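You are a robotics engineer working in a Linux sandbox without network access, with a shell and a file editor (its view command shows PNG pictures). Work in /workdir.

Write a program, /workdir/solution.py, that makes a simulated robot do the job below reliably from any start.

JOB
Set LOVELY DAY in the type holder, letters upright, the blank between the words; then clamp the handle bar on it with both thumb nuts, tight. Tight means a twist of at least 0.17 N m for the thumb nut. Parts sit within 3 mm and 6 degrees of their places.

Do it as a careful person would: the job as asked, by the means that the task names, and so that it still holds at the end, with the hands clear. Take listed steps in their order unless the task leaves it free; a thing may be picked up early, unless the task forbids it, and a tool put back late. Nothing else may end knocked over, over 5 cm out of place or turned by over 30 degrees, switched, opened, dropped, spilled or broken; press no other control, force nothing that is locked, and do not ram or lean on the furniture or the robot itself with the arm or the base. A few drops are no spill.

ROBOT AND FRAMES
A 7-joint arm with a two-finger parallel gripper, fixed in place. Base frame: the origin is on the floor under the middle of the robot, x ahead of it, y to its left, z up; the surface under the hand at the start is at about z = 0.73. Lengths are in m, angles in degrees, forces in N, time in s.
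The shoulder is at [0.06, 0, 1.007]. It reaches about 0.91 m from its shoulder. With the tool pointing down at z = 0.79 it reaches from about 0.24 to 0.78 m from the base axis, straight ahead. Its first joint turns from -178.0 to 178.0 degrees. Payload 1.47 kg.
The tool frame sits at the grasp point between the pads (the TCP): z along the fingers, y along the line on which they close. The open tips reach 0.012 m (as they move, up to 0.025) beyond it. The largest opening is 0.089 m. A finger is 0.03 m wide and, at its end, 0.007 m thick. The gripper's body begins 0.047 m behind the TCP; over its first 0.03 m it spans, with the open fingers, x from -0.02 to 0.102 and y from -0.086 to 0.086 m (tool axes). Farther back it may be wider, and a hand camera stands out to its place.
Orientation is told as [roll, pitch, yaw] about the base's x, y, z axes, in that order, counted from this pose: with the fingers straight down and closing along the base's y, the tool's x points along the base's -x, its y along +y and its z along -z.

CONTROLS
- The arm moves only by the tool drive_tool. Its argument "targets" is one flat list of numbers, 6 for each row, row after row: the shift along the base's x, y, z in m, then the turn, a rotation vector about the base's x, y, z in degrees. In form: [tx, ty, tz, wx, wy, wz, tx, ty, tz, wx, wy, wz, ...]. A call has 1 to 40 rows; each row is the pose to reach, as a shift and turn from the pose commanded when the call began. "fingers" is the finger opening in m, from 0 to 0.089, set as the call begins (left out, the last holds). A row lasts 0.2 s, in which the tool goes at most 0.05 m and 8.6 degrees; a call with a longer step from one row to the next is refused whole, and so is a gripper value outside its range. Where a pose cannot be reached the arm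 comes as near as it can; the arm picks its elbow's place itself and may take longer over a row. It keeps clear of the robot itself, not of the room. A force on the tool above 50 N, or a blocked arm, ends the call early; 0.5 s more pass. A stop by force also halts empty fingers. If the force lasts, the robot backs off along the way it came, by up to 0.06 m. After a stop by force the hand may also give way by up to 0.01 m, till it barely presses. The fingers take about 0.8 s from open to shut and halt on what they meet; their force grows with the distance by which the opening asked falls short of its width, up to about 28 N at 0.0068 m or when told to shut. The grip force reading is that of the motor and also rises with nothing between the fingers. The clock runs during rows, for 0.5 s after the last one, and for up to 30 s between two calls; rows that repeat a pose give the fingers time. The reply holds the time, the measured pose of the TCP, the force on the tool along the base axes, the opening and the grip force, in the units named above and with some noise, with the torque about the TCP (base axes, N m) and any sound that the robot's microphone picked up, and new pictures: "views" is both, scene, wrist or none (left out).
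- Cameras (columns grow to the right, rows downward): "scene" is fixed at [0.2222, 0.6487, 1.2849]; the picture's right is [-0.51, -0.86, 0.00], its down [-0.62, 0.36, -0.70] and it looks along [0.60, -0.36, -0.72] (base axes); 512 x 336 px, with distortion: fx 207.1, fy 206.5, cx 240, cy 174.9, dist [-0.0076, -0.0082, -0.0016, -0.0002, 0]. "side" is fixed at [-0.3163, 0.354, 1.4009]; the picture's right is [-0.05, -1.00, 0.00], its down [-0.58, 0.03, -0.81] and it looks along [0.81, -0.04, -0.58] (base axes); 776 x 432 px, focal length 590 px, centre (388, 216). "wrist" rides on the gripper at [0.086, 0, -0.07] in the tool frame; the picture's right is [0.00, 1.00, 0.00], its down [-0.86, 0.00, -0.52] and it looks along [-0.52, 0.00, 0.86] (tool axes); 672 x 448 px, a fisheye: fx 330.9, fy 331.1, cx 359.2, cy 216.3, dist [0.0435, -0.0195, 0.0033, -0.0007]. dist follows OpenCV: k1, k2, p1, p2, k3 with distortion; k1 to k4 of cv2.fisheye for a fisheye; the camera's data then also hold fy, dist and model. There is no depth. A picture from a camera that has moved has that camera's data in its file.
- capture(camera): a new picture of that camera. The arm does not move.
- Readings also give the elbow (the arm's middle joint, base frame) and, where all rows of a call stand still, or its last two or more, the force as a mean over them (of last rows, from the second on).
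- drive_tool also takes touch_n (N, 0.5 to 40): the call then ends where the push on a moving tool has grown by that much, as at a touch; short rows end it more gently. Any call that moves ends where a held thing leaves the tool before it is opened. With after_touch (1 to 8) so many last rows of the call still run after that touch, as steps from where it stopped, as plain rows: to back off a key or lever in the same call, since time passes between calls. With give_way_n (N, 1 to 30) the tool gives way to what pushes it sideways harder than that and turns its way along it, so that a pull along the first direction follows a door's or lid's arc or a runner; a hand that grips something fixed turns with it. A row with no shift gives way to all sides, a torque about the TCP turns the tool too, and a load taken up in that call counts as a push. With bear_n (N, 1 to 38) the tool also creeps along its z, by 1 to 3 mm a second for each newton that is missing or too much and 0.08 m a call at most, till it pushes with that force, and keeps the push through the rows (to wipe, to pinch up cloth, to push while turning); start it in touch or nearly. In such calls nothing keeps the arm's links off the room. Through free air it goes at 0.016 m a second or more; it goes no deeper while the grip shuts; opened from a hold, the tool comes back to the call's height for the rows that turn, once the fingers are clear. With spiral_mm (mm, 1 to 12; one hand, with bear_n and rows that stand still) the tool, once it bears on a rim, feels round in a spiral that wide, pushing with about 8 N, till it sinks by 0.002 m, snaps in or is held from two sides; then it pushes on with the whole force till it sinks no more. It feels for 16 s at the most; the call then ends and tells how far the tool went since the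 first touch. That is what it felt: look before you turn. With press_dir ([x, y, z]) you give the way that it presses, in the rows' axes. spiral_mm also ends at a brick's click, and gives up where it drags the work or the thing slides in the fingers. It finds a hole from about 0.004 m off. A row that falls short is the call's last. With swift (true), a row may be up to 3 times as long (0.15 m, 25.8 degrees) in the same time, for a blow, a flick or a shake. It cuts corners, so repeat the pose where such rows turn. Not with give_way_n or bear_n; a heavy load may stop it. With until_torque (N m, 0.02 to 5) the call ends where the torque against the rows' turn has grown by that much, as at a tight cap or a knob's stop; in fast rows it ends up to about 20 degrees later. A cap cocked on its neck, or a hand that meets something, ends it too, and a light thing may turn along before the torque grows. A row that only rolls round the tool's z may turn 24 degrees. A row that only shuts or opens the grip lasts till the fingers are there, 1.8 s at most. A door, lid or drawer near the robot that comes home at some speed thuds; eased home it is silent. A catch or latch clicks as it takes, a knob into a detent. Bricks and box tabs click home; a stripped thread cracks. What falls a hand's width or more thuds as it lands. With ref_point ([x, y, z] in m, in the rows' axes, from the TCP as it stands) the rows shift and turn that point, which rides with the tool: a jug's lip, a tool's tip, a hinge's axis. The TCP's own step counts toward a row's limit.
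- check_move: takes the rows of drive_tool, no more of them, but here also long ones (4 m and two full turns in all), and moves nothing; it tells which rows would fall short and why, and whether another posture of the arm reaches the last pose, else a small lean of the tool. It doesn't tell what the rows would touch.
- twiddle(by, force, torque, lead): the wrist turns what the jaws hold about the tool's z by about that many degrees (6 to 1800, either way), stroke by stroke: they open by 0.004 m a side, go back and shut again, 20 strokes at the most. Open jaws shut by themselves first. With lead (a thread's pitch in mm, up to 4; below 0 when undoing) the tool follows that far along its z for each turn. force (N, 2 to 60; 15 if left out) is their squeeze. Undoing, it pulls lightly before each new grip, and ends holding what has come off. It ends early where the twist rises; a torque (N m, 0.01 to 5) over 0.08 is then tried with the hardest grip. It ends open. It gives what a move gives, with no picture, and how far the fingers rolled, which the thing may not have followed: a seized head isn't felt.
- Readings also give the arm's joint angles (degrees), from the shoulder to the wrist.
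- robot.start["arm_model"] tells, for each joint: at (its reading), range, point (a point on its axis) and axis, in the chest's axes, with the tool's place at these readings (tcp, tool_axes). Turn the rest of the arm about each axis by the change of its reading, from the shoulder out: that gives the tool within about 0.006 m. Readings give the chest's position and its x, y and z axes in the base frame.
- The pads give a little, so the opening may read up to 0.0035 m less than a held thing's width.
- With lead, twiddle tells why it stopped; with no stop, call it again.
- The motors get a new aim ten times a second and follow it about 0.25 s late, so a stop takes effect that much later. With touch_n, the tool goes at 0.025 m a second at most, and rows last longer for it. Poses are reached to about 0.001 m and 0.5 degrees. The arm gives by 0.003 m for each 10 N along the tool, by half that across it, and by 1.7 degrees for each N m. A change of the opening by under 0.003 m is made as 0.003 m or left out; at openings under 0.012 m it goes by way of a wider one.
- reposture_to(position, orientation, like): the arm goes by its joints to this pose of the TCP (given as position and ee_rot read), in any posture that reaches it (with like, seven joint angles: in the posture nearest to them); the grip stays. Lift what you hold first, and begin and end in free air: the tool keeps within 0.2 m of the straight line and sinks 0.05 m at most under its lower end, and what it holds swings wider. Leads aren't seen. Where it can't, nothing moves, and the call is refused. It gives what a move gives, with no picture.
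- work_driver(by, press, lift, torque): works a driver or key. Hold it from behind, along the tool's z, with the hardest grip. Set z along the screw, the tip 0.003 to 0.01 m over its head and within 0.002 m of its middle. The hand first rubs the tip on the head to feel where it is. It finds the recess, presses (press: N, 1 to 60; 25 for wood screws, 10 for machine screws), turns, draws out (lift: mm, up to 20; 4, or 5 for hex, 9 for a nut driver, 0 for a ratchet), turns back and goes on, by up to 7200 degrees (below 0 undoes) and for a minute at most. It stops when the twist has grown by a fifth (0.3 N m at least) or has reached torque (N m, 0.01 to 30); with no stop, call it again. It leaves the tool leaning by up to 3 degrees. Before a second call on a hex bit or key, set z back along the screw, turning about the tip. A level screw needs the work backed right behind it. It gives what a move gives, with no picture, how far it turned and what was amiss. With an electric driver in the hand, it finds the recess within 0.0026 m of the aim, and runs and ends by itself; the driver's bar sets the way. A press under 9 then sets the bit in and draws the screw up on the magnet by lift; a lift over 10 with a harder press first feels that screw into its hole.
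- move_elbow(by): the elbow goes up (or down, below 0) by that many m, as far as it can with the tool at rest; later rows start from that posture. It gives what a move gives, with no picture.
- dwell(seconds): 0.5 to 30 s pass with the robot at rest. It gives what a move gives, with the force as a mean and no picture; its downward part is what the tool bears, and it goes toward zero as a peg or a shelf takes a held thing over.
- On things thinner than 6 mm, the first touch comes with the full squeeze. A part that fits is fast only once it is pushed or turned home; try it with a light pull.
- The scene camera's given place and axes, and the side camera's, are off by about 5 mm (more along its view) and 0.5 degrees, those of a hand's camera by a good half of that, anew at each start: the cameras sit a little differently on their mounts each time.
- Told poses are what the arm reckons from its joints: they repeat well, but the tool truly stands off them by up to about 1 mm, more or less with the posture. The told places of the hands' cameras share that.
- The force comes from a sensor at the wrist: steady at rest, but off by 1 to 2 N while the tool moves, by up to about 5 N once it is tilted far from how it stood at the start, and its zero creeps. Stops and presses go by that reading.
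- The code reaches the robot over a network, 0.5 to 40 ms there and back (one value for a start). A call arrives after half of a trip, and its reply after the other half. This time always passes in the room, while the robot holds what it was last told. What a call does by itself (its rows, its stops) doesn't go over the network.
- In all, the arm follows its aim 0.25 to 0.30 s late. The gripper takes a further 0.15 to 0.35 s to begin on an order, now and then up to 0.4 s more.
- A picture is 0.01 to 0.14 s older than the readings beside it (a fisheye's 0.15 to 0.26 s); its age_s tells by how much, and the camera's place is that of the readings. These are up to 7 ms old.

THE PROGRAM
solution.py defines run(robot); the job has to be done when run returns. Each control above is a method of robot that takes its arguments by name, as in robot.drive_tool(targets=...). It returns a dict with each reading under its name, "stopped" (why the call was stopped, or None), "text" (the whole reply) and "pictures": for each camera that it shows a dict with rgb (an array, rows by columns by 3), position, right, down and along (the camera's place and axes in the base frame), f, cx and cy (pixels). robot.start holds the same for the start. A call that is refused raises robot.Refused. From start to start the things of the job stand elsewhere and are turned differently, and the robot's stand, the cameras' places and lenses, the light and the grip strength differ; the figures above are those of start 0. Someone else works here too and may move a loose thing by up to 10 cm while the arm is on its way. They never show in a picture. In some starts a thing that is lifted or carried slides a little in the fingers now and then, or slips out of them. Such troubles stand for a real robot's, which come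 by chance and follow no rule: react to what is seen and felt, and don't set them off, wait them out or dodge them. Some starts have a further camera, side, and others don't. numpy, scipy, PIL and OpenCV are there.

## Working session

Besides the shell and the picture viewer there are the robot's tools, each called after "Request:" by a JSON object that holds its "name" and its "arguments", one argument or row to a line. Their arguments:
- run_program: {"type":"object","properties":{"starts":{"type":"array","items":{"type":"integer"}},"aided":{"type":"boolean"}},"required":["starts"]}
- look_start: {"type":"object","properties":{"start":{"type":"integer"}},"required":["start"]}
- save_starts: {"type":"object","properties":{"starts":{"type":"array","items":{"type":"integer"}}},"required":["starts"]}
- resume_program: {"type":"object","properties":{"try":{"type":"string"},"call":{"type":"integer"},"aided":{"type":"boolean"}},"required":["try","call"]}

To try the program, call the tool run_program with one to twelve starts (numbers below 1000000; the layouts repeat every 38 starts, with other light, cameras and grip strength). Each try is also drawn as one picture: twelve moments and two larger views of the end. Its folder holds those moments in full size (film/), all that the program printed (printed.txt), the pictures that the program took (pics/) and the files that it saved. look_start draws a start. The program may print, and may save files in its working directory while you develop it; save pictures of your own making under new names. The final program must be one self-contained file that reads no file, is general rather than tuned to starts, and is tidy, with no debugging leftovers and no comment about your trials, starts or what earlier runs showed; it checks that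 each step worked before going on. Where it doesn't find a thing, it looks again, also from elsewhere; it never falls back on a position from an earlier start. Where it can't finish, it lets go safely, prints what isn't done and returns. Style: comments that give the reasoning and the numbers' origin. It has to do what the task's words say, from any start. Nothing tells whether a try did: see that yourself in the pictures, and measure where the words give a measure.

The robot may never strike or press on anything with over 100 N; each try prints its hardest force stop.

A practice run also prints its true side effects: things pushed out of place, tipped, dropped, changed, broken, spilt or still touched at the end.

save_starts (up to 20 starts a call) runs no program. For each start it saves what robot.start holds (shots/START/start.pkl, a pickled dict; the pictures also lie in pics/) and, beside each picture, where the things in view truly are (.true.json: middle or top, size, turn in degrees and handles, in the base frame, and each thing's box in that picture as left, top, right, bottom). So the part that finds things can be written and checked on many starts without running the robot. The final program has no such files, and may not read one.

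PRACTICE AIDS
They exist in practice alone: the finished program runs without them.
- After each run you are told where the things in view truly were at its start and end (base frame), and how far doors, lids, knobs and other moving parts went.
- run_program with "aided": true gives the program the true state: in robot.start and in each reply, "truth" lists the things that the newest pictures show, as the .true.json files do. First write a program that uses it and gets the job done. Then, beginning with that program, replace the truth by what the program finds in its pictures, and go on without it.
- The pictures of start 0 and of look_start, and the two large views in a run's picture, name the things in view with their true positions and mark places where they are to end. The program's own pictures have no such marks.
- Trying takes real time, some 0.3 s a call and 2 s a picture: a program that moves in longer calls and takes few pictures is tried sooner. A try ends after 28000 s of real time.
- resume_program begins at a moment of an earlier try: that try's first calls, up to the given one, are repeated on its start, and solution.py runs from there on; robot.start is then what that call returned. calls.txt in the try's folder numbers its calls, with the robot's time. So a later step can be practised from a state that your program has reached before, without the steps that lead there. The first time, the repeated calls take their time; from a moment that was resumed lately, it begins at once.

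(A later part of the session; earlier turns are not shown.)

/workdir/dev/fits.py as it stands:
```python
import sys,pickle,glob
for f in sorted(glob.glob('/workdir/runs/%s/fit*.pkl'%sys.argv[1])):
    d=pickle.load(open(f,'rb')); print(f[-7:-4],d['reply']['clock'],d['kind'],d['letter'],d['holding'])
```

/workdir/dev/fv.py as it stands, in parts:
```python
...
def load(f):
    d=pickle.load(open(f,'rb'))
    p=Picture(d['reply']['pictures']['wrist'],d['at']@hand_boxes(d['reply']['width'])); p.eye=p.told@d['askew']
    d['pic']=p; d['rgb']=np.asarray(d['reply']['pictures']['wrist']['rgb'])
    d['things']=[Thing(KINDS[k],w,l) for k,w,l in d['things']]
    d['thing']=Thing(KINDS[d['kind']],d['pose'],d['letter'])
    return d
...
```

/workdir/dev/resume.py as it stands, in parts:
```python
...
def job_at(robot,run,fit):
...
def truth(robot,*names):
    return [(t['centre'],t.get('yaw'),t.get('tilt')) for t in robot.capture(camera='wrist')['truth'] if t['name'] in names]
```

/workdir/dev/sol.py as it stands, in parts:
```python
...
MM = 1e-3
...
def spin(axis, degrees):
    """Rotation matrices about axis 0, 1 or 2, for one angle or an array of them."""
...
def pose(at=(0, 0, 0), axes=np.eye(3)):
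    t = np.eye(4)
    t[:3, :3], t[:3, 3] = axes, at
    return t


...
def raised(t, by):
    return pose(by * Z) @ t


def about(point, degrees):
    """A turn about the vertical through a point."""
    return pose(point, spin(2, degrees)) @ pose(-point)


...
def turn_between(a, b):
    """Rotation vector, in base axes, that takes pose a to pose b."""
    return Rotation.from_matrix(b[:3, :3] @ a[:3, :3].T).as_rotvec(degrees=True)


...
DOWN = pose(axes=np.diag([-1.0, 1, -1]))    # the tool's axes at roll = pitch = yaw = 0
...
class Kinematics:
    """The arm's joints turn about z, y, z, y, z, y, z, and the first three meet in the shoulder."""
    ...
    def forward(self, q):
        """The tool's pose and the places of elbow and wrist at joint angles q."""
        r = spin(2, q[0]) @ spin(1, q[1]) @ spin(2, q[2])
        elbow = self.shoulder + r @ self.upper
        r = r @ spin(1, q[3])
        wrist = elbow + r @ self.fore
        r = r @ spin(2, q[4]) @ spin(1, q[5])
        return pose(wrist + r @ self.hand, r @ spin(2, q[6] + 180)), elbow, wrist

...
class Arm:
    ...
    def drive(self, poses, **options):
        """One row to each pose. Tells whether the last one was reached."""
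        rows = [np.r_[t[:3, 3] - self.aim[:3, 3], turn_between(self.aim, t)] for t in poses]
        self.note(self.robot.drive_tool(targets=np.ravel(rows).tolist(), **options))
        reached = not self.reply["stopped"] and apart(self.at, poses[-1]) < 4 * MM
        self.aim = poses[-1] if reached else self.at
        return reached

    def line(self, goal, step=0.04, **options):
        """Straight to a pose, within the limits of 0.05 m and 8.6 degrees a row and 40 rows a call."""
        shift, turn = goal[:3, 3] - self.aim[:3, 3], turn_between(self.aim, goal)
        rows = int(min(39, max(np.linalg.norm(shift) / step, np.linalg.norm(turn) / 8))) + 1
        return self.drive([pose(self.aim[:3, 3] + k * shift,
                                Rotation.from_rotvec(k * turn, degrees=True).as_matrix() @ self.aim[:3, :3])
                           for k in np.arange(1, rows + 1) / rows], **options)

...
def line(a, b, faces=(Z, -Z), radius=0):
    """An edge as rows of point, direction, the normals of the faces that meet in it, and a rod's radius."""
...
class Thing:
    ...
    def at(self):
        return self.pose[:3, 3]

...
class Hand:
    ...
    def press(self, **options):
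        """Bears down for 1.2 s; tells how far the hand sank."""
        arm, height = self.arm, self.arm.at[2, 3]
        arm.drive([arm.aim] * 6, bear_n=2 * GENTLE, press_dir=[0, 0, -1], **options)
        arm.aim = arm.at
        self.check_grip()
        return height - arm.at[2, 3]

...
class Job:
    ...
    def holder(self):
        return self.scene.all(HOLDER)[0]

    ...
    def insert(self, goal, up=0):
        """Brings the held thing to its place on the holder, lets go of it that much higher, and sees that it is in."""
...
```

```bash
cd /workdir && export OMP_NUM_THREADS=1 OPENBLAS_NUM_THREADS=1 && cat dev/rp.py | head -40; head -c 1500 runs/039_start121/calls.txt; echo; grep -c . runs/039_start121/calls.txt; for s in 115 116 117 118 119 120 122 123 124 125 126; do echo "== $s"; sed -n '/PICK bar/,/PICK nut/p' runs/039_start$s/trace.txt | grep "lower\|refit bar\|refit holder" | tail -n +3 | awk '/lower/{printf "%s ",$4} /refit/{print; }' | cut -c1-220; done
```

```text
"""load wrist pictures from a run's pics folder"""
import sys,json,glob,pickle,time; sys.path.insert(0,'/workdir/dev')
from sol import *
from PIL import Image
np.set_printoptions(precision=2,suppress=True,linewidth=200)
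MOUNT=pose((0.086,0,-0.07),Rotation.from_matrix(np.transpose([[0,1,0],[-.856,0,-.517],[-.517,0,.856]])).as_matrix())
def pics(run,lo,hi,askew=None):
    if askew is None: askew=pickle.load(open('/workdir/runs/%s/fit001.pkl'%run,'rb'))['askew']
    out=[]
    for f in sorted(glob.glob('/workdir/runs/%s/pics/*_wrist.png'%run)):
        n=int(f.split('/')[-1].split('_')[0])
        if lo<=n<=hi:
            d=json.load(open(f[:-3]+'json')); d['rgb']=np.array(Image.open(f).convert('RGB'))
            p=Picture(d); p.hand=p.told@inverse(MOUNT)@hand_boxes(WIDE); p.eye=p.told@askew; p.rgb=d['rgb']; out.append(p)
    return out
def scene_of(s):
    f=[k for k in range(s%38,80,38) if glob.glob('/workdir/dev/cache/all%d.pkl'%k)][0]
    A,tb,half,T=pickle.load(open('/workdir/dev/cache/all%d.pkl'%f,'rb')); sc=Scene(); sc.set_table(tb,half,.013); return sc
def nm(t): return (t.letter or {'letter block':'?','blank block':'_'}.get(t.kind.name,t.kind.name.split()[-1]))+('' if t.upright else '~')
KINDS={k.name:k for k in (LETTER,BLANK,NUT,HOLDER,BAR,REST,NUT_BLOCK)}
def survey(f):
    d=pickle.load(open('/workdir/runs/'+f,'rb')); sc=Scene(); sc.set_table(d['table'],d['half'],.013); P=[]
    for data,hand,eye in d['pics']:
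        p=Picture(data,hand); p.eye=eye; p.rgb=np.asarray(data['rgb']); P.append(p)
    return sc,P
class Fake:
    class Refused(Exception): pass
    def __init__(s,st): s.start=st
def state(run,n,start=3):
    """scene and arm at a saved fit"""
    d=pickle.load(open('/workdir/runs/%s/fit%03d.pkl'%(run,n),'rb'))
    s=pickle.load(open(sorted(glob.glob('/workdir/runs/%s/survey*.pkl'%run))[0],'rb')); sc=Scene(); sc.set_table(s['table'],s['half'],.013)
    sc.things=[Thing(KINDS[k],w,l) for k,w,l in d['things']]
    arm=Arm(Fake(pickle.load(open('/workdir/shots/%d/start.pkl'%start,'rb'))),sc); arm.note(d['reply']); arm.aim=arm.at
    return d,sc,arm
1 1.1 s drive_tool
2 3.7 s reposture_to
3 4.5 s drive_tool
4 6.8 s reposture_to
5 7.6 s drive_tool
6 10.4 s reposture_to
7 12.0 s drive_tool
8 13.6 s reposture_to
9 14.4 s drive_tool
10 15.9 s reposture_to
11 16.7 s drive_tool
12 19.1 s reposture_to
13 20.7 s drive_tool
14 22.3 s reposture_to
15 23.1 s drive_tool
16 25.8 s reposture_to
17 26.5 s drive_tool
18 28.1 s reposture_to
19 28.9 s drive_tool
20 30.5 s reposture_to
21 31.2 s drive_tool
22 33.5 s reposture_to
23 35.1 s drive_tool
24 36.6 s reposture_to
25 37.4 s drive_tool
26 42.0 s reposture_to
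27 42.7 s drive_tool
28 44.6 s reposture_to
29 45.4 s drive_tool
30 47.0 s reposture_to
31 47.8 s drive_tool
32 50.0 s reposture_to
33 51.5 s drive_tool
34 53.7 s reposture_to
35 55.3 s drive_tool
36 86.9 s drive_tool
37 91.2 s reposture_to
38 92.0 s drive_tool
39 95.3 s drive_tool
40 96.7 s drive_tool
41 98.3 s drive_tool
42 99.4 s reposture_to
43 101.6 s reposture_to
44 102.8 s reposture_to
45 103.7 s drive_tool
46 106.1 s reposture_to
47 109.5 s drive_tool
48 110.7 s drive_tool
49 112.2 s drive_tool
50 114.0 s drive_tool
51 116.6 s reposture_to
52 118.3 s reposture_to
53 119.1 s drive_tool
54 121.4 s reposture_to
55 123.0 s drive_tool
56 124.6 s reposture_to
57 125.4 s drive_tool
58 127.0 s reposture_to
59 127.7 s drive_tool
60 130.0 s reposture_to
61 131.6 s drive_tool
62 134.2 s reposture_to
63 135.0 s drive_tool
64 137.2 s reposture_to
65 138.7 s drive_tool
66 140.3 s reposture_to
67 141.1 s drive_tool
68 143.3 s reposture
280
== 115
  327    refit holder m 0.42 d [ 0.1 -0.4  0.0] r [0.0 0.0 0.0] ERR [ 0.9 -0.4  0.0] yaw 0 tilt 0/0
-0.6 0.3   335    refit bar m 0.51 d [ 1.3 -0.6  0.0] r [0.0 0.0 0.0] ERR [1.2 0.0 0.3] yaw 0 tilt 0/0
== 116
  459    refit holder m 0.43 d [0.5 0.9 0.0] r [0.0 0.0 0.0] ERR [0.7 0.1 0.0] yaw -0 tilt 0/0
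0.2 6.6   467    refit bar m 0.42 d [-2.3  2.0  0.0] r [0.0 0.0 0.0] ERR [-2.5  3.1 -5.7] yaw -0 tilt 0/0
== 117
  359    refit holder m 0.77 d [-0.9 -0.2  0.0] r [0.0 0.0 0.0] ERR [-1.1 -1.2  0.0] yaw 0 tilt 0/0
0.4 17.9 0.1 18.3 0.1 18.3 0.6 18.0 0.4 18.3 -0.7 17.9 0.0 6.5   383    refit bar m 0.48 d [-1.0  0.3  0.0] r [0.0 0.0 0.0] ERR [-2.1  0.0  0.3] yaw 0 tilt 0/0
== 118
  336    refit holder m 0.43 d [ 0.1 -0.2  0.0] r [0.0 0.0 0.0] ERR [-0.2  0.0  0.0] yaw -0 tilt 0/0
0.0 0.4   343    refit bar m 0.50 d [0.3 0.8 0.0] r [0.0 0.0 0.0] ERR [ 0.1 -0.1  0.3] yaw -0 tilt 0/0
== 119
  548    refit holder m 0.46 d [ 0.1 -0.6  0.0] r [0.0 0.0 0.0] ERR [-0.4 -0.5  0.0] yaw 1 tilt 0/0
0.1 13.6 -0.6 20.6 0.1 22.2 0.2 15.2 0.8 22.2 -0.3 5.5   571    refit bar m 0.49 d [-0.8  1.3  0.0] r [0.0 0.0 0.0] ERR [-1.2  0.8  0.3] yaw -0 tilt 0/0
== 120
  340    refit holder m 0.46 d [0.1 0.3 0.0] r [0.0 0.0 0.0] ERR [-1.1  1.6  0.0] yaw -0 tilt 0/0
-0.7 3.6   348    refit bar m 0.53 d [-0.0  0.2  0.0] r [0.0 0.0 0.0] ERR [-1.1  0.8  0.3] yaw -0 tilt 0/0
== 122
  353    refit holder m 0.44 d [-0.1 -0.8  0.0] r [0.0 0.0 0.0] ERR [-0.3 -1.3  0.0] yaw 0 tilt 0/0
0.1 6.3   360    refit bar m 0.52 d [-1.6  1.5  0.0] r [0.0 0.0 0.0] ERR [-1.9  1.2 -5.7] yaw 0 tilt 0/0
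== 123
  343    refit holder m 0.44 d [0.0 0.2 0.0] r [0.0 0.0 0.0] ERR [0.1 1.0 0.0] yaw 0 tilt 0/0
-0.5 17.2 0.5 18.0 -0.5 6.4   356    refit bar m 0.51 d [-1.3 -1.5  0.0] r [0.0 0.0 0.0] ERR [-2.3 -1.6 -5.7] yaw 0 tilt 0/0
== 124
  647    refit holder m 0.89 d [0.3 0.2 0.0] r [ 0.0  0.0 -0.1] ERR [-0.6  0.1  0.0] yaw -1 tilt 0/0
  653    refit bar m 0.48 d [-0.7  0.6  0.0] r [ 0.0  0.0 -0.4] ERR [-1.3  2.0  0.3] yaw -0 tilt 0/0
0.5   662    refit holder m 0.34 d [ 0.2 -0.5  0.0] r [0.0 0.0 0.0] ERR [-0.4 -0.4  0.0] yaw -1 tilt 0/0
-0.5 0.7   669    refit bar m 0.53 d [-0.1  0.5  0.0] r [0.0 0.0 0.0] ERR [-0.6 -0.9  0.3] yaw 0 tilt 0/0
== 125
  359    refit holder m 0.30 d [ 0.1 -0.7  0.0] r [0.0 0.0 0.0] ERR [ 0.5 -0.2  0.0] yaw 0 tilt 0/0
0.0 17.9 0.0 18.1 -0.6 17.6 0.4 18.3 0.0 6.0   378    refit bar m 0.44 d [-2.2  2.8  0.0] r [0.0 0.0 0.0] ERR [-1.7  2.6 -2.7] yaw -1 tilt 2/0
== 126
  346    refit holder m 0.45 d [-0.3 -1.0  0.0] r [0.0 0.0 0.0] ERR [ 0.1 -1.0  0.0] yaw 0 tilt 0/0
-0.2 12.2 -0.1 11.1 0.4 21.0 -0.7 21.2 -0.4 24.1 0.0 13.6   368    refit bar m 0.44 d [-1.2  1.9  0.0] r [0.0 0.0 0.0] ERR [-2.2  1.8 -5.7] yaw 0 tilt 0/0
```

```bash
cd /workdir && for s in 115 117 118 119 120 122 123 124 125 126; do echo "== $s"; sed -n '/PICK nut/,/stroke tilt/p' runs/039_start$s/trace.txt | grep "lower\|refit\|held\|PICK" | awk '/lower/{printf "%s ",$4} /refit holder|held|PICK/{print; }' | cut -c1-330; done | head -90
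```

```text
== 115
  335 PICK nut [601.9  -9.9 738.5] tilt 0 grip [-0.0  0.0 22.5] w 24
0.0   357    held nut ERR [ 1.1 -1.1 -0.1] yaw 0 tilt 0/0 toolx [ 0.8 -0.7  0.0]
  357    refit holder m 0.55 d [-0.2 -0.2  0.0] r [0.0 0.0 0.0] ERR [ 0.6 -0.6  0.0] yaw 0 tilt 0/0
-0.4 0.7   365 PICK nut [853.4  57.8 738.5] tilt 24 grip [-10.1   0.0  21.8] w 24
0.0   385    held nut ERR [ 1.1 -0.8 -0.7] yaw 0 tilt 0/0 toolx [-0.7  0.5  0.4]
  385    refit holder m 0.56 d [-0.2  1.0  0.0] r [0.0 0.0 0.0] ERR [0.4 0.4 0.0] yaw 0 tilt 0/0
-0.8 0.7 
== 117
  383 PICK nut [ 455.2 -431.0  738.5] tilt 0 grip [ 0.0  0.0 22.5] w 24
-0.1   401    held nut ERR [ 0.5 -0.6 -1.5] yaw 0 tilt 0/0 toolx [ 0.8 -0.6 -0.0]
  401    refit holder m 0.67 d [0.9 0.2 0.0] r [0.0 0.0 0.0] ERR [-0.2 -1.1  0.0] yaw 0 tilt 0/0
-0.1 0.0   409 PICK nut [ 539.4 -291.0  738.5] tilt 0 grip [ 0.0 -0.0 22.5] w 24
-0.2   427    held nut ERR [ 0.1 -0.4 -0.6] yaw 0 tilt 0/0 toolx [-0.4  0.9 -0.0]
  427    refit holder m 0.55 d [-0.1 -0.0  0.0] r [0.0 0.0 0.0] ERR [-0.3 -1.1  0.0] yaw 0 tilt 0/0
-0.4 3.9 0.4 1.3 
== 118
  343 PICK nut [487.4 541.9 738.5] tilt 0 grip [ 0.0  0.0 22.5] w 24
-0.3   363    held nut ERR [0.0 0.0 0.5] yaw 0 tilt 0/0 toolx [ 1.0 -0.1  0.0]
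  363    refit holder m 0.60 d [ 0.4 -0.2  0.0] r [0.0 0.0 0.0] ERR [ 0.2 -0.2  0.0] yaw -0 tilt 0/0
-0.1 0.8   370 PICK nut [317.4 463.2 738.5] tilt 0 grip [ 0.0  0.0 22.5] w 24
0.2   390    held nut ERR [ 0.0 -0.0 -0.4] yaw 0 tilt 0/0 toolx [ 1.0 -0.1 -0.0]
  390    refit holder m 0.43 d [-0.8  0.4  0.0] r [0.0 0.0 0.0] ERR [-0.6  0.3  0.0] yaw -0 tilt 0/0
-0.5 0.9 
== 119
  571 PICK nut [778.7 100.8 738.5] tilt 12 grip [-9.9  0.0 22.3] w 24
-0.1   630 PICK nut [722.3  46.5 738.5] tilt 0 grip [ 0.0 -0.0 22.5] w 24
0.1   676    held nut ERR [ 0.1 -0.4  0.3] yaw 0 tilt 1/0 toolx [-0.7  0.7  0.0]
  676    refit holder m 0.48 d [-1.1 -0.5  0.0] r [ 0.0  0.0 -0.1] ERR [-0.5 -0.7  0.0] yaw 0 tilt 0/0
-0.8 0.6   684 PICK nut [723.1 416.7 738.5] tilt 24 grip [10.1 -0.0 21.8] w 24
0.1   707    held nut ERR [-0.3 -0.1  0.8] yaw 0 tilt 0/0 toolx [ 0.6 -0.7 -0.4]
  707    refit holder m 0.48 d [1.1 1.9 0.0] r [ 0.0  0.0 -0.1] ERR [0.6 1.2 0.0] yaw -1 tilt 0/0
0.3 1.2 
== 120
  348 PICK nut [512.0  92.6 738.5] tilt 0 grip [-0.0  0.0 22.5] w 24
-0.8   365    held nut ERR [-0.4 -0.0 -0.1] yaw 0 tilt 1/0 toolx [-0.8  0.6  0.0]
  365    refit holder m 0.45 d [ 0.1 -0.9  0.0] r [0.0 0.0 0.0] ERR [-0.9  0.7  0.0] yaw -0 tilt 0/0
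-0.2 1.0   372 PICK nut [612.4 377.0 738.5] tilt 12 grip [ 0.9  0.0 22.3] w 24
-0.5   395    held nut ERR [-1.7  0.6  0.2] yaw 0 tilt 0/0 toolx [ 0.7 -0.7 -0.2]
  395    refit holder m 0.50 d [-0.3  1.1  0.0] r [0.0 0.0 0.0] ERR [-1.2  1.8  0.0] yaw -0 tilt 0/0
-0.7 1.1 
== 122
  360 PICK nut [537.1  68.8 738.5] tilt 0 grip [-0.0 -0.0 22.5] w 24
0.0   382    held nut ERR [-0.3  0.0 -0.1] yaw 0 tilt 0/0 toolx [ 0.8 -0.6  0.0]
  382    refit holder m 0.65 d [0.1 0.3 0.0] r [0.0 0.0 0.0] ERR [-0.2 -1.0  0.0] yaw 0 tilt 0/0
-0.3 0.7   390 PICK nut [610.0 455.0 738.5] tilt 12 grip [ 0.9 -0.0 22.3] w 24
0.6   413    held nut ERR [-0.2  0.7 -1.0] yaw 0 tilt 0/0 toolx [-0.6  0.8 -0.2]
  413    refit holder m 0.41 d [-0.5  0.3  0.0] r [0.0 0.0 0.0] ERR [0.3 0.3 0.0] yaw 0 tilt 0/0
0.6 3.0 0.1 0.3 
== 123
  356 PICK nut [559.8 229.5 738.5] tilt 0 grip [-0.0 -0.0 22.5] w 24
-0.3   373    held nut ERR [ 0.8  2.1 -0.6] yaw 0 tilt 0/0 toolx [0.8 0.6 0.0]
  373    refit holder m 0.52 d [ 0.3 -0.3  0.0] r [0.0 0.0 0.0] ERR [0.3 0.6 0.0] yaw 0 tilt 0/0
-0.2 0.6   380 PICK nut [532.0 128.5 751.0] tilt 0 grip [ 0.0 -0.0 22.5] w 24
0.1   394    held nut ERR [0.5 1.3 0.0] yaw 0 tilt 0/0 toolx [0.8 0.5 0.0]
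  394    refit holder m 0.57 d [0.4 0.3 0.0] r [0.0 0.0 0.0] ERR [0.8 1.0 0.0] yaw 0 tilt 0/0
-0.1 1.8 
== 124
  669 PICK nut [581.3 129.9 738.5] tilt 0 grip [ 0.0  0.0 22.5] w 24
-0.9   686    held nut ERR [-0.7  1.0  0.6] yaw 0 tilt 0/0 toolx [-0.1 -1.0 -0.0]
  686    refit holder m 0.53 d [-0.4  0.3  0.0] r [0.0 0.0 0.0] ERR [-0.8 -0.1  0.0] yaw -1 tilt 0/0
-0.1 0.6   694 PICK nut [675.2 215.5 741.9] tilt 54 grip [-2.7  0.0 26.9] w 24
-0.1   708 LET GO 0.0 stopped in row 4: the held thing left the tool; the commanded pose is now the measured one | the thumb nut is not in the fingers
  759 PICK nut [673.9 220.1 741.0] tilt 54 grip [-2.7  0.0 26.9] w 24
-0.0   808    held nut ERR [-0.7  0.5  0.7] yaw 0 tilt 0/0 toolx [ 0.4  0.7 -0.6]
0.1   827 PICK nut [670.9   0.9 738.5] tilt 0 grip [ 0.0  0.0 22.5] w 24
0.0   843    held nut ERR [-0.6 -0.0  0.2] yaw 0 tilt 0/0 toolx [-0.1  1.0 -0.0]
  843    refit holder m 0.50 d [ 0.7 -0.8  0.0] r [0.0 0.0 0.3] ERR [-0.2 -0.5  0.0] yaw -0 tilt 0/0
-0.3 1.0 
== 125
  431 PICK nut [562.0  -0.1 738.5] tilt 0 grip [ 0.0 -0.0 22.5] w 24
-0.1   478    held nut ERR [ 0.5 -0.2 -0.5] yaw 0 tilt 0/0 toolx [ 0.5 -0.9 -0.0]
  478    refit holder m 0.46 d [1.9 2.4 0.0] r [0.0 0.0 1.7] ERR [3.0 2.5 0.0] yaw 2 tilt 0/0
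0.3 0.6   486 PICK nut [670.2  62.9 738.5] tilt 0 grip [-9.0  0.0 22.5] w 24
-0.2   501    held nut ERR [ 0.8 -0.5 -0.4] yaw 0 tilt 0/0 toolx [ 0.9 -0.4 -0.0]
  501    refit holder m 0.38 d [-1.2 -0.7  0.0] r [0.0 0.0 0.0] ERR [1.8 1.8 0.0] yaw 2 tilt 0/0
-0.2 4.9 -0.4 4.8 -0.5 4.6 0.6 4.7 -0.6 4.6 -0.5 4.6 0.7 4.5 0.5 4.5 0.4 4.5 0.0 4.6 0.3 4.5 0.2 4.5 0.3 4.3 0.4 4.3 0.1 4.5 0.5 4.6 -0.5 4.3 0.1 4.2 0.2 4.2 0.6 4.3 -0.2 4.1 0.3 4.3 -0.1 4.2 0.0 3.9 -0.1 4.2   639 PICK nut [669.8  63.8 738.5] tilt 0 grip [-9.0  0.0 22.5] w 24
0.2   686    held nut ERR [ 1.7 -0.2 -0.1] yaw 0 tilt 0/0 toolx [ 1.0 -0.1  0.0]
  686    refit holder m 0.47 d [-0.8  0.3  0.0] r [0.0 0.0 0.1] ERR [-0.1  0.5  0.0] yaw 0 tilt 0/0
0.2 0.4 
== 126
  368 PICK nut [596.8  83.4 738.5] tilt 0 grip [ 0.0  0.0 22.5] w 24
0.4   388    held nut ERR [ 0.7 -0.3  0.3] yaw 0 tilt 0/0 toolx [ 0.5 -0.8  0.0]
  388    refit holder m 0.53 d [0.4 0.5 0.0] r [0.0 0.0 0.0] ERR [ 0.5 -0.6  0.0] yaw 0 tilt 0/0
0.3 2.0   395 PICK nut [447.2 151.1 738.5] tilt 0 grip [ 0.0 -0.0 22.5] w 24
-0.1   410    held nut ERR [ 0.8 -0.4 -0.0] yaw 0 tilt 1/0 toolx [ 0.7 -0.8  0.0]
  410    refit holder m 0.46 d [-0.4 -0.2  0.0] r [0.0 0.0 0.0] ERR [0.1 0.2 0.0] yaw -1 tilt 0/0
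-0.0 0.7 
```

```bash
cd /workdir && export OMP_NUM_THREADS=1 OPENBLAS_NUM_THREADS=1 && awk '$2>455 && $2<470' runs/039_start116/calls.txt; python3 dev/fits.py 039_start116 | tail -6; cat > /tmp/r1.py <<'EOF'
import sys,re,glob; sys.path.insert(0,'/workdir/dev')
from rp import *
K=Kinematics(pickle.load(open('/workdir/shots/3/start.pkl','rb')))
seen=set()
for f in sorted(glob.glob('/workdir/runs/0*/trace.txt')):
    for l in open(f):
        if 'REFUSED' in l:
            m=re.findall(r'\[([^\]]*)\]',l)
            a,b=[np.array(x.split(),float) for x in m[:2]]
            key=tuple((np.r_[a,b]/10).round())
            if key in seen: continue
            seen.add(key)
            P=np.array([K.forward(q)[0][:3,3] for q in np.linspace(a,b,60)])
            d=P[-1]-P[0]; t=np.clip((P-P[0])@d/(d@d),0,1)
            dev=np.linalg.norm(P-P[0]-t[:,None]*d,axis=1).max()
            dev2=np.linalg.norm(P-np.linspace(P[0],P[-1],60),axis=1).max()
            print(f[14:25],a,b,'dev %.3f %.3f sink %.3f'%(dev,dev2,min(P[0,2],P[-1,2])-P[:,2].min()),l.split(']')[-1].strip()[:50])
print(K.limits)
EOF
python3 /tmp/r1.py
```

```text
210 458.3 s reposture_to
211 459.1 s drive_tool
212 460.4 s drive_tool
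213 463.2 s drive_tool
214 464.6 s drive_tool
215 465.8 s drive_tool
216 466.6 s drive_tool
217 468.1 s drive_tool
218 468.9 s drive_tool
052 437.1 letter block D None
053 437.1 letter block A None
054 437.1 letter block Y None
055 446.9 handle bar None None
056 459.1 type holder None ('handle bar', None)
057 466.6 handle bar None None
039_start11 [  57.6   55.6    2.4   56.    -9.7   58.7 -143.8] [ 45.3  23.  -11.9 111.6  12.5  34.6 158.5] dev 0.023 0.027 sink 0.000 it found no way there; nothing moved
039_start11 [  57.5   54.1    2.8   53.8   -9.8   62.2 -144.3] [ 45.3  23.  -11.9 111.6  12.5  34.6 158.5] dev 0.022 0.028 sink 0.000 it found no way there; nothing moved
039_start11 [  57.6   53.8    3.4   46.1   -9.7   70.1 -145.2] [ 45.3  23.  -11.9 111.6  12.5  34.6 158.5] dev 0.026 0.035 sink 0.000 it found no way there; nothing moved
039_start11 [  58.2   55.5    0.8   55.7   -7.6   58.7 -145.9] [ 45.2  23.9 -11.8 109.9  12.7  35.7 158.5] dev 0.023 0.026 sink 0.000 it found no way there; nothing moved
039_start11 [  58.    54.4    1.2   53.1   -7.7   62.7 -146.3] [ 45.2  23.9 -11.8 109.9  12.7  35.7 158.5] dev 0.023 0.028 sink 0.000 it found no way there; nothing moved
039_start12 [ 51.1 -26.5   3.7 157.6 -46.4  49.  -73.3] [ 62.6  30.5  -2.9 136.3  35.6 -42.1  -8. ] dev 0.115 0.127 sink 0.000 it found no way there; nothing moved
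039_start12 [  20.8  -14.8   -0.9  144.1   -0.3   50.6 -139.1] [ 62.6  30.5  -2.9 136.3  35.6 -42.1  -8. ] dev 0.033 0.066 sink 0.000 it found no way there; nothing moved
039_start12 [  21.1  -21.3   -1.   132.6   -0.5   68.6 -139. ] [ 62.6  30.5  -2.9 136.3  35.6 -42.1  -8. ] dev 0.047 0.090 sink 0.000 it found no way there; nothing moved
039_start12 [ 50.4 -27.1   4.6 158.2 -45.7  48.2 -74.7] [ 54.7  29.4  -2.5 138.   26.6 -42.1  -5.5] dev 0.117 0.121 sink 0.000 it found no way there; nothing moved
039_start12 [  20.2  -15.    -0.1  144.4   -0.1   50.2 -140.2] [ 54.7  29.4  -2.5 138.   26.6 -42.1  -5.5] dev 0.027 0.056 sink 0.000 it found no way there; nothing moved
039_start12 [  20.5  -21.2   -0.5  132.4   -0.1   68.9 -140.2] [ 54.7  29.4  -2.5 138.   26.6 -42.1  -5.5] dev 0.039 0.079 sink 0.000 it found no way there; nothing moved
[[-175.  175.]
 [-116.  118.]
 [-175.  175.]
 [  -3.  181.]
 [-175.  175.]
 [ -95.  178.]
 [-175.  175.]]
```

```bash
cd /workdir && cat > solution.py <<'EOF'
import sys; sys.path.insert(0,'/workdir/dev')
from resume import *
def run(robot):
    K=Kinematics(pickle.load(open('/workdir/shots/3/start.pkl','rb')))
    def go(q):
        tool=K.forward(q)[0]
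        ang=Rotation.from_matrix((tool@DOWN)[:3,:3]).as_euler('xyz',degrees=True)
        try:
            r=robot.reposture_to(position=tool[:3,3].tolist(),orientation=ang.tolist(),like=list(map(float,q)))
            print('ok',np.round(q),np.array(r['joint angles']),tool[:3,3]*1e3); return True
        except robot.Refused as e:
            print('REF',np.round(q),tool[:3,3]*1e3,e); return False
    a=np.array([21.1,-21.3,-1.,132.6,-0.5,68.6,-139.]); b=np.array([62.6,30.5,-2.9,136.3,35.6,-42.1,-8.])
    go(a)
    for k in np.linspace(0,1,9)[1:]:
        go(a+k*(b-a))
    go(a)
    a2=np.array([57.6,53.8,3.4,46.1,-9.7,70.1,-145.2]); b2=np.array([45.3,23.,-11.9,111.6,12.5,34.6,158.5])
    # the same joints, turned to where this table is open
    a2[[0,1]]=10,25; b2[[0,1]]=0,-5
    go(a2); go(b2)
    for k in np.linspace(0,1,5)[1:]:
        go(a2+k*(b2-a2))
EOF
sed -n 38,44p runs/039_start121/calls.txt; grep -n "Refused\|reposture" -r /workdir/start0 2>/dev/null | head
```

```text
38 92.0 s drive_tool
39 95.3 s drive_tool
40 96.7 s drive_tool
41 98.3 s drive_tool
42 99.4 s reposture_to
43 101.6 s reposture_to
44 102.8 s reposture_to
```

Request:
{"name": "resume_program", "arguments": {
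  "try": "039_start121",
  "call": 41
}}

```text
start 121: the program ran to its end; ended at 116 s after 16 calls; force stops 3, the hardest at 74 N; side effects: type d is still touched; type d does not stay where it was left; picture: runs/040_start121/film.png
truly, at the start (base frame, m): type holder middle [0.386, -0.116, 0.756], turned -42.0 degrees; letter block middle [0.297, 0.206, 0.74], turned 89.0 degrees; letter block middle [0.366, 0.032, 0.747], turned -78.0 degrees; letter block middle [0.34, 0.299, 0.747], turned -158.0 degrees; blank block middle [0.322, 0.043, 0.745], turned -116.0 degrees; letter block middle [0.314, 0.14, 0.747], turned -78.0 degrees; letter block middle [0.35, 0.202, 0.738], turned 159.0 degrees; letter block middle [0.644, 0.199, 0.747], turned 120.0 degrees; letter block middle [0.64, 0.123, 0.747], turned -135.0 degrees; letter block middle [0.585, 0.046, 0.747], turned -171.0 degrees; letter block middle [0.388, 0.329, 0.747], turned 160.0 degrees; handle bar middle [0.63, -0.165, 0.757], turned 95.0 degrees; thumb nut middle [0.373, -0.392, 0.738], turned 166.0 degrees; thumb nut middle [0.344, -0.262, 0.738], turned -102.0 degrees; nut block middle [0.465, -0.337, 0.741], turned -90.0 degrees
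truly, at the end (base frame, m): type holder middle [0.386, -0.116, 0.756], turned -42.0 degrees; letter block middle [0.297, 0.206, 0.74], turned 89.0 degrees; letter block middle [0.366, 0.032, 0.747], turned -78.0 degrees; letter block middle [0.34, 0.299, 0.747], turned -158.0 degrees; blank block middle [0.322, 0.043, 0.745], turned -116.0 degrees; letter block middle [0.314, 0.14, 0.747], turned -78.0 degrees; letter block middle [0.682, 0.291, 1.008], turned 175.0 degrees; letter block middle [0.644, 0.199, 0.747], turned 120.0 degrees; letter block middle [0.64, 0.123, 0.747], turned -135.0 degrees; letter block middle [0.585, 0.046, 0.747], turned -171.0 degrees; letter block middle [0.388, 0.329, 0.747], turned 160.0 degrees; handle bar middle [0.63, -0.165, 0.757], turned 95.0 degrees; thumb nut middle [0.373, -0.392, 0.738], turned 166.0 degrees; thumb nut middle [0.344, -0.262, 0.738], turned -102.0 degrees; type rest middle [0.465, 0.138, 0.739], turned -90.0 degrees
ok [  21.0  -21.0   -1.0  133.0   -0.0   69.0 -139.0] [  20.9  -21.3   -0.8  132.6   -0.5   68.5 -138.9] [ 404.2  124.7 1000.1]
ok [  26.0  -15.0   -1.0  133.0    4.0   55.0 -123.0] [  25.9  -14.7   -0.9  133.0    4.3   54.9 -122.8] [435.4 188.3 974.6]
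ok [  31.0   -8.0   -1.0  134.0    9.0   41.0 -106.0] [  27.2   -8.2    2.8  133.3    9.2   41.3 -106.8] [457.1 247.6 950.2]
ok [ 37.0  -2.0  -2.0 134.0  13.0  27.0 -90.0] [ 28.8  -1.9   6.1 133.9  13.6  27.2 -90.6] [470.8 299.6 926.5]
ok [ 42.0   5.0  -2.0 134.0  18.0  13.0 -74.0] [ 31.3   4.6   8.4 134.4  15.5  13.3 -72.0] [477.9 342.4 903.3]
ok [ 47.0  11.0  -2.0 135.0  22.0  -1.0 -57.0] [ 44.9  11.0  -0.4 135.1  19.6  -0.7 -55.1] [479.2 374.8 881.0]
ok [ 52.0  18.0  -2.0 135.0  27.0 -14.0 -41.0] [ 52.0  17.5  -1.9 135.2  28.4 -14.3 -42.6] [475.3 396.8 860.8]
ok [ 57.0  24.0  -3.0 136.0  31.0 -28.0 -24.0] [ 56.8  24.1  -2.0 135.8  31.4 -28.5 -25.0] [466.3 409.1 844.3]
ok [ 63.0  30.0  -3.0 136.0  36.0 -42.0  -8.0] [ 61.8  30.4  -2.1 136.2  36.0 -42.0  -8.8] [451.7 413.3 833.2]
REF [  21.0  -21.0   -1.0  133.0   -0.0   69.0 -139.0] [ 404.2  124.7 1000.1] it found no way there; nothing moved
REF [  10.0   25.0    3.0   46.0  -10.0   70.0 -145.0] [ 734.8  113.9 1292.2] it found no way there; nothing moved
REF [  0.0  -5.0 -12.0 112.0  12.0  35.0 158.0] [ 642.1 -107.3 1136.1] it found no way there; nothing moved
REF [  8.0  18.0  -0.0  62.0  -4.0  61.0 -69.0] [ 732.1   71.2 1262.4] it found no way there; nothing moved
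ok [ 5.0 10.0 -4.0 79.0  1.0 52.0  7.0] [ 43.5  19.0 -15.9 105.0   0.3  14.4  11.6] [ 717.0   15.9 1226.3]
ok [ 2.0  2.0 -8.0 95.0  7.0 43.0 83.0] [ 45.7  17.3 -19.5 105.2  -9.8  17.0  26.9] [ 687.4  -46.0 1184.5]
ok [  0.0  -5.0 -12.0 112.0  12.0  35.0 158.0] [ 49.9  17.5 -23.3  99.6 -23.0  32.4  52.5] [ 642.1 -107.3 1136.1]
```

```bash
cd /workdir
cat > solution.py <<'EOF'
import sys; sys.path.insert(0,'/workdir/dev')
from resume import *
def run(robot):
    job=job_at(robot,'039_start116',56); arm=job.arm; hand=job.hand; H=job.holder.pose; R=H[:3,:3]
    home=raised(arm.at,-5.6*MM)
    def rel(): return (arm.at[:3,3]-home[:3,3])@R*1e3
    def hold():
        t=truth(robot,'type holder','handle bar'); return t
    print('start',hold(),rel())
    def wiggle(bear,amp):
        offs=[amp*MM*R@spin(2,a)@Y*s for a in (0,60,120) for s in (1,1,-1,-1,-1,1,0)]
        arm.drive([pose(o)@arm.aim for o in offs],bear_n=bear,press_dir=[0,0,-1]); arm.aim=arm.at
    n=0
    for dx,dy,dz in [(0,0,0),(0,0,0),(0,0,0),(.5,0,0),(-.5,0,0),(0,.5,0),(0,-.5,0),(0,0,.3),(0,0,-.3),(.7,.7,0),(-.7,-.7,0),(.7,-.7,0),(-.7,.7,0),(0,1,0),(0,-1,0),(1,0,0),(-1,0,0)]:
        tool=pose(R@[dx,dy,0]*MM)@about(home[:3,3],dz)@home
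        if n or (dx,dy,dz)!=(0,0,0) or rel()[2]<3:
            arm.line(raised(arm.at,.003)); arm.line(raised(arm.at,.024-rel()[2]*MM),step=.005); arm.line(raised(tool,.022)); arm.line(raised(tool,-MM),step=.002,touch_n=3)
        s='%s at %s rot %s'%((dx,dy,dz),rel(),turn_between(tool,arm.at).round(2).tolist())
        if 2.5<rel()[2]<14:
            s+=' '+str(hold()[-1][::2])
            m=n%3; n+=1; t0=arm.reply['clock']
            if m==0: hand.press(); s+=' press8'
            if m==1: wiggle(3,1.5); s+=' wig3'
            if m==2: wiggle(5,1.5); s+=' wig5'
            s+=' -> %s F %s %.0fs'%(rel(),arm.force,arm.reply['clock']-t0)
            if rel()[2]>2.5 and m==0:
                wiggle(3,1.5); s+=' then wig3 -> %s'%rel()
            s+=' '+str(hold())
        if rel()[2]<2: home=raised(arm.at,home[2,3]-arm.at[2,3]) if False else home
        print(s)
EOF
```

```text
(no output)
```

Request:
{"name": "resume_program", "arguments": {
  "try": "039_start116",
  "call": 213,
  "aided": true
}}

```text
start 116: the program ran to its end; ended at 580 s after 88 calls; force stops 0; side effects: stamp bar is still touched; picture: runs/041_start116/film.png
truly, at the start (base frame, m): type holder middle [0.553, 0.246, 0.756], turned -45.0 degrees; letter block middle [0.39, 0.275, 0.747], turned 58.0 degrees; letter block middle [0.326, 0.277, 0.747], turned -40.0 degrees; letter block middle [0.273, 0.492, 0.747], turned -27.0 degrees; blank block middle [0.447, 0.181, 0.745], turned 69.0 degrees; letter block middle [0.276, 0.286, 0.747], turned -55.0 degrees; letter block middle [0.576, 0.304, 0.747], turned 153.0 degrees; letter block middle [0.422, 0.22, 0.747], turned 25.0 degrees; letter block middle [0.456, 0.251, 0.747], turned -34.0 degrees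; letter block middle [0.239, 0.335, 0.747], turned 103.0 degrees; letter block middle [0.446, 0.568, 0.747], turned -161.0 degrees; handle bar middle [0.634, 0.376, 0.757], turned -22.0 degrees; thumb nut middle [0.547, 0.126, 0.738], turned 136.0 degrees; thumb nut middle [0.824, 0.106, 0.738], turned -174.0 degrees; type rest middle [0.373, 0.426, 0.739], turned -45.0 degrees
truly, at the end (base frame, m): type holder middle [0.553, 0.246, 0.756], turned -45.0 degrees; letter block middle [0.603, 0.196, 0.748], turned -45.0 degrees; letter block middle [0.561, 0.239, 0.748], turned -45.0 degrees; letter block middle [0.532, 0.266, 0.748], turned -45.0 degrees; blank block middle [0.575, 0.224, 0.749], turned -45.0 degrees; letter block middle [0.489, 0.309, 0.748], turned -45.0 degrees; letter block middle [0.589, 0.21, 0.748], turned -45.0 degrees; letter block middle [0.504, 0.295, 0.748], turned -45.0 degrees; letter block middle [0.617, 0.182, 0.748], turned -45.0 degrees; letter block middle [0.518, 0.281, 0.748], turned -45.0 degrees; letter block middle [0.546, 0.253, 0.748], turned -45.0 degrees; handle bar middle [0.555, 0.246, 0.795], turned 135.0 degrees; thumb nut middle [0.547, 0.126, 0.738], turned 136.0 degrees; thumb nut middle [0.824, 0.106, 0.738], turned -174.0 degrees; nut block middle [0.709, 0.09, 0.741], turned -45.0 degrees; type rest middle [0.373, 0.426, 0.739], turned -45.0 degrees
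truly, parts that move: light switch rocker turns from -7 (shut) to 7 (open) degrees: 7 at the start, 7 to 7 on the way, 7 at the end
start [([0.553, 0.246, 0.756], -45.0, 0), ([0.555, 0.246, 0.798], 135.0, 0)] [0.0 0.0 5.6]
(0, 0, 0) at [0.0 0.0 5.6] rot [0.0, 0.0, 0.0] ([0.555, 0.246, 0.798], 0) press8 -> [0.1 0.2 5.6] F [-3.0 -1.6  6.2] 2s then wig3 -> [-0.2 -0.6 -0.5] [([0.553, 0.246, 0.756], -45.0, 0), ([0.554, 0.245, 0.792], 135.0, 0)]
(0, 0, 0) at [ 0.1  0.4 16.7] rot [0.0, 0.14, 0.02]
(0, 0, 0) at [-0.1 -0.2  5.5] rot [0.07, 0.07, 0.0] ([0.555, 0.246, 0.798], 1) wig3 -> [ 0.0 -0.3  5.4] F [-0.9 -0.3 -0.1] 5s [([0.553, 0.246, 0.756], -45.0, 0), ([0.555, 0.245, 0.798], 135.0, 1)]
(0.5, 0, 0) at [ 1.4  0.4 17.4] rot [0.07, -0.07, -0.02]
(-0.5, 0, 0) at [-0.8 -0.1  6.1] rot [-0.35, -0.35, 0.0] ([0.554, 0.246, 0.799], 1) wig5 -> [-0.8  0.4 -0.3] F [-0.7 -1.1  3.3] 5s [([0.553, 0.246, 0.756], -45.0, 0), ([0.554, 0.246, 0.792], 135.0, 1)]
(0, 0.5, 0) at [-0.4  0.4 -0.3] rot [0.14, -0.14, -0.04]
(0, -0.5, 0) at [ 0.0 -0.7  6.0] rot [-0.49, 0.07, 0.08] ([0.554, 0.245, 0.798], 1) press8 -> [-0.1 -0.1  5.5] F [-2.6 -0.7  5.8] 2s then wig3 -> [-0.2 -0.8  5.5] [([0.553, 0.246, 0.756], -45.0, 0), ([0.554, 0.245, 0.798], 135.0, 1)]
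(0, 0, 0.3) at [0.1 0.1 6.3] rot [-0.0, 0.0, -0.3] ([0.555, 0.245, 0.799], 1) wig3 -> [-0.1 -0.4 -0.4] F [0.0 0.4 0.0] 5s [([0.553, 0.246, 0.756], -45.0, 0), ([0.554, 0.245, 0.792], 135.0, 1)]
(0, 0, -0.3) at [ 0.1  0.8 -0.1] rot [-0.28, 0.28, 0.38]
(0.7, 0.7, 0) at [ 1.3  0.7 17.7] rot [0.07, 0.07, -0.4]
(-0.7, -0.7, 0) at [-0.8 -0.9 -0.4] rot [0.07, -0.07, 0.18]
(0.7, -0.7, 0) at [ 0.1 -1.3 16.7] rot [0.07, 0.07, 0.2]
(-0.7, 0.7, 0) at [-0.2  0.8 16.8] rot [0.07, 0.07, 0.1]
(0, 1, 0) at [-0.0  1.0 16.3] rot [0.14, 0.14, 0.1]
(0, -1, 0) at [-0.7 -0.4  4.3] rot [-0.42, -0.28, -0.18] ([0.554, 0.245, 0.797], 1) wig5 -> [-0.1 -0.3 -0.6] F [-1.6  0.1  3.3] 5s [([0.553, 0.246, 0.756], -45.0, 0), ([0.554, 0.245, 0.792], 135.0, 1)]
(1, 0, 0) at [ 0.4 -0.6 16.0] rot [0.0, 0.0, 0.2]
(-1, 0, 0) at [0.0 0.0 4.3] rot [0.22, 0.35, -0.18] ([0.554, 0.246, 0.797], 1) press8 -> [0.9 0.6 2.1] F [-0.7 -1.1  4.2] 2s [([0.553, 0.246, 0.756], -45.0, 0), ([0.555, 0.246, 0.795], 135.0, 2)]
```

```bash
cd /workdir && for s in 122 123 126 125 115; do echo == $s; grep -A1 "TURNED" runs/039_start$s/trace.txt | grep -v "^--" | cut -c1-210 | sed 's/twists//' | awk '{ if (length($0)>200) print substr($0,1,200); else print }' | head -4; grep TURNED runs/039_start$s/trace.txt | tail -4 | cut -c1-80; done; grep -h "refit nut" runs/039_start122/trace.txt | tail -8 | cut -c1-120
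```

```text
== 122
  508 TURNED -1 1692 0.10 {'step': 90} 0.03 maxF 2.8 
         0 -3 -1 2 -1 -0 -1 3 1 0 2 -1 0 1 1 -3 -0 2 0 3 -0 1 -1 2 -1 2 -2 -3 -0 -3 -2 -1 0 -0 0 -0
  593 TURNED 1 1692 0.10 {'step': 90} 0.03 maxF 3.5 
         -0 2 -1 -2 -0 -2 -1 -1 -0 1 -1 -1 -2 -1 -1 -2 -2 0 -1 -0 -2 -1 -1 -2 -2 -2 -1 0 -1 1 -0 1 -0 1 -1 2
  679 TURNED 1 1200 0.10 {'step': 7.5} 0.13 maxF 4.2 
  744 TURNED -1 1200 0.25 {'step': 7.5} 0.25 maxF 4.9 
  758 TURNED 1 1200 0.25 {'step': 7.5} 0.28 maxF 2.3 
  777 TURNED -1 1200 0.25 {'step': 7.5} 0.25 maxF 3.4 
== 123
  489 TURNED -1 1692 0.10 {'step': 90} 0.04 maxF 3.3 
         -1 1 0 -3 -1 1 -1 1 -1 -3 -1 3 -2 -2 -2 -1 -1 -1 -1 -4 -1 -3 -2 1 -1 -3 -1 1 -2 -4 -1 -3 -2 2 -1 -3
  572 TURNED 1 1692 0.10 {'step': 90} 0.03 maxF 5.0 
         -1 -2 -2 -1 -1 -1 -2 1 -2 -2 -2 -3 -1 1 -1 -3 -1 -2 -1 -1 -1 -4 -1 1 -2 1 -1 1 -2 -5 -2 0 -2 1 -2 1
  658 TURNED 1 1200 0.10 {'step': 7.5} 0.13 maxF 5.6 
  714 TURNED -1 1200 0.25 {'step': 7.5} 0.25 maxF 3.6 
  729 TURNED 1 1200 0.25 {'step': 7.5} 0.26 maxF 3.1 
  753 TURNED -1 1200 0.25 {'step': 7.5} 0.28 maxF 2.8 
== 126
  503 TURNED -1 1692 0.10 {'step': 90} 0.04 maxF 4.8 
         -0 2 -0 -0 1 2 -0 3 -0 3 -0 3 1 1 -1 4 1 -1 1 3 1 3 -1 -1 -0 3 -0 3 -0 3 1 3 -0 3 1 4
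  587 TURNED 1 1692 0.10 {'step': 90} 0.04 maxF 3.8 
         0 -2 0 2 1 -2 1 2 1 0 -0 -3 0 3 1 -0 1 1 0 3 1 4 0 4 0 2 0 3 1 2 1 3 2 -1 -0 3
  675 TURNED 1 1200 0.10 {'step': 7.5} 0.16 maxF 4.7 
  738 TURNED -1 1200 0.25 {'step': 7.5} 0.31 maxF 4.1 
  750 TURNED 1 1200 0.25 {'step': 7.5} 0.27 maxF 0.9 
  768 TURNED -1 1200 0.25 {'step': 7.5} 0.28 maxF 4.3 
== 125
  776 TURNED -1 1700 0.10 {'step': 90} 0.04 maxF 2.8 
         1 2 0 1 0 -0 -0 3 1 3 1 3 1 3 1 1 0 -1 -0 -0 0 1 0 -1 2 4 1 4 1 5 1 -1 0 -0 1 3
  861 TURNED 1 1692 0.10 {'step': 90} 0.02 maxF 4.4 
         1 2 2 1 1 1 4 4 2 4 2 4 3 1 2 3 3 -0 2 4 2 2 2 4 1 -1 1 -2 3 4 2 3 3 4 3 -0
  960 TURNED 1 1200 0.10 {'step': 7.5} 0.13 maxF 4.9 
 1014 TURNED -1 1200 0.25 {'step': 7.5} 0.26 maxF 4.4 
 1027 TURNED 1 1200 0.25 {'step': 7.5} 0.40 maxF 3.4 
 1053 TURNED -1 1200 0.25 {'step': 7.5} 0.29 maxF 4.2 
== 115
  478 TURNED -1 1692 0.10 {'step': 90} 0.04 maxF 3.1 
         -2 1 -2 1 -1 1 -3 0 -2 1 -2 1 -2 1 -1 -5 -2 2 -3 -3 -3 0 -3 -2 -1 1 -2 -3 -4 -2 -2 -5 -2 -4 -2 -2
  567 TURNED 1 1692 0.10 {'step': 90} 0.03 maxF 1.5 
         -1 -2 -1 0 -3 -0 -2 -3 -1 -1 -2 -3 -2 -3 -1 -5 -2 -5 -1 -2 -1 0 -1 -0 -0 0 -1 -6 -2 0 -2 -1 -1 0 -2 -5
  669 TURNED 1 1200 0.10 {'step': 7.5} 0.17 maxF 4.0 
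  722 TURNED -1 1200 0.25 {'step': 7.5} 0.26 maxF 4.3 
  739 TURNED 1 1200 0.25 {'step': 7.5} 0.30 maxF 2.0 
  756 TURNED -1 1200 0.25 {'step': 7.5} 0.26 maxF 3.2 
  398    refit nut m 0.46 d [-0.0 -0.5  0.0] r [0.0 0.0 0.0] ERR [-0.1 -0.5  0.5] yaw 0 tilt 0/0
  424    refit nut m 0.71 d [-1.1  0.5  0.0] r [0.0 0.0 0.0] ERR [ 0.0  0.3 -0.0] yaw 0 tilt 0/0
  428    refit nut m 0.68 d [ 1.1 -0.5  0.0] r [0.0 0.0 0.0] ERR [-0.3  0.2 -0.0] yaw 0 tilt 0/0
  514    refit nut m 0.67 d [-0.5 -0.7  0.0] r [0.0 0.0 0.0] ERR [ 0.6 -0.8 -0.0] yaw 0 tilt 0/0
  596    refit nut m 0.69 d [-0.3 -0.6  0.0] r [0.0 0.0 0.0] ERR [ 0.3 -0.5  0.5] yaw 0 tilt 0/0
  685    refit nut m 0.68 d [ 1.0 -0.6  0.0] r [0.0 0.0 0.0] ERR [-0.3  0.7  0.5] yaw 0 tilt 0/0
  749    refit nut m 0.68 d [-0.7 -1.7  0.0] r [0.0 0.0 0.0] ERR [ 0.6 -1.2  0.3] yaw 0 tilt 0/0
  763    refit nut m 0.68 d [ 0.1 -0.0  0.0] r [0.0 0.0 0.0] ERR [-0.3 -0.3  0.4] yaw 0 tilt 0/0
```

```bash
cd /workdir; for s in 122 123 126 125 115 117 118 119 120 124; do echo == $s; grep -A1 "TURNED" runs/039_start$s/trace.txt | grep -v "^--" | tail -6 | sed 's/ *twists//' | awk '/TURNED/{printf "%s: ",$3} !/TURNED/{n=NF; s=""; for(i=(n>39?n-38:1);i<=n;i++) s=s" "$i; print s}'; done
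```

```text
== 122
-1:  7 9 11 8 8 9 11 10 -1 9 11 10 12 10 11 13 11 12 12 15 13 -1 12 16 14 13 16 18 20 19 19 16 23 20 0 20 20 22 25
1:  -1 -3 14 28
-1:  1 9 3 -9 21 25 19 26
== 123
-1:  3 5 6 -1 6 6 6 5 5 6 7 6 -2 9 8 7 -2 10 9 8 12 8 3 9 12 11 11 13 13 -1 13 14 13 14 17 18 11 18 24
1:  -1 14 7 -6 20 25
-1:  -2 6 -4 16 19 20 21 10 22 22 22 22 22 -1 28
== 126
-1:  11 9 9 10 11 11 9 11 11 1 6 10 12 13 12 10 11 14 14 13 13 14 1 16 16 17 18 18 19 19 21 22 22 21 23 -1 21 21 30
1:  -0 27
-1:  1 5 -3 18 25 25 23 24 28
== 125
-1:  7 7 6 5 10 8 10 2 8 8 8 11 10 9 10 13 5 11 11 13 1 11 12 15 14 18 18 14 17 15 19 15 20 -0 20 19 21 23 25
1:  1 19 41
-1:  1 22 22 23 25 24 22 25 18 20 13 8 -8 1 30
== 115
-1:  3 3 3 3 4 4 6 -3 4 4 6 6 5 7 5 6 7 7 8 8 -2 12 8 11 12 12 15 13 14 13 14 14 14 -3 16 16 21 17 24
1:  -1 24 13 5 -5 12 29
-1:  -2 14 20 19 17 22 24
== 117
-1:  7 9 0 9 12 15 12 13 13 14 14 14 1 2 -8 14 16 17 16 17 20 18 -0 2 -4 15 18 21 20 23 20 21 2 2 -4 18 23 25 28
1:  2 22 33
-1:  -0 23 22 30
== 118
-1:  12 11 10 12 11 12 16 13 -0 13 16 11 4 -4 13 20 18 18 17 1 13 2 -0 13 16 22 20 20 20 22 0 12 5 -3 21 21 22 19 27
1:  18 12 2 0 14 23 16 9 4 0 0 17 24 19 13 1 1 19 23 18 10 5 2 1 14 25 20 13 6 -0 17 19 18 9 4 1 -2 17 26
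-1:  1 -6 20 28
== 119
-1:  0 -0 2 -2 2 2 3 8 5 5 5 4 5 3 4 7 -2 7 6 8 9 11 10 9 10 7 6 11 10 -3 12 10 18 15 15 11 12 22 24
1:  -2 17 36
-1:  -1 1 -6 18 24
== 120
-1:  4 6 6 1 -3 4 4 6 6 6 6 7 8 8 8 8 9 -2 6 8 10 10 12 14 13 16 17 15 16 15 -3 18 17 17 17 19 18 22 24
1:  -0 29
-1:  -2 -7 20 23 17 23 19 25
== 124
-1:  8 8 7 11 8 9 8 9 1 8 9 1 11 10 11 14 11 12 12 13 15 15 14 15 1 16 23 17 14 19 21 18 21 25 21 24 23 1 27
1:  -1 12 -0 16 37
-1:  1 24 23 26 27
```

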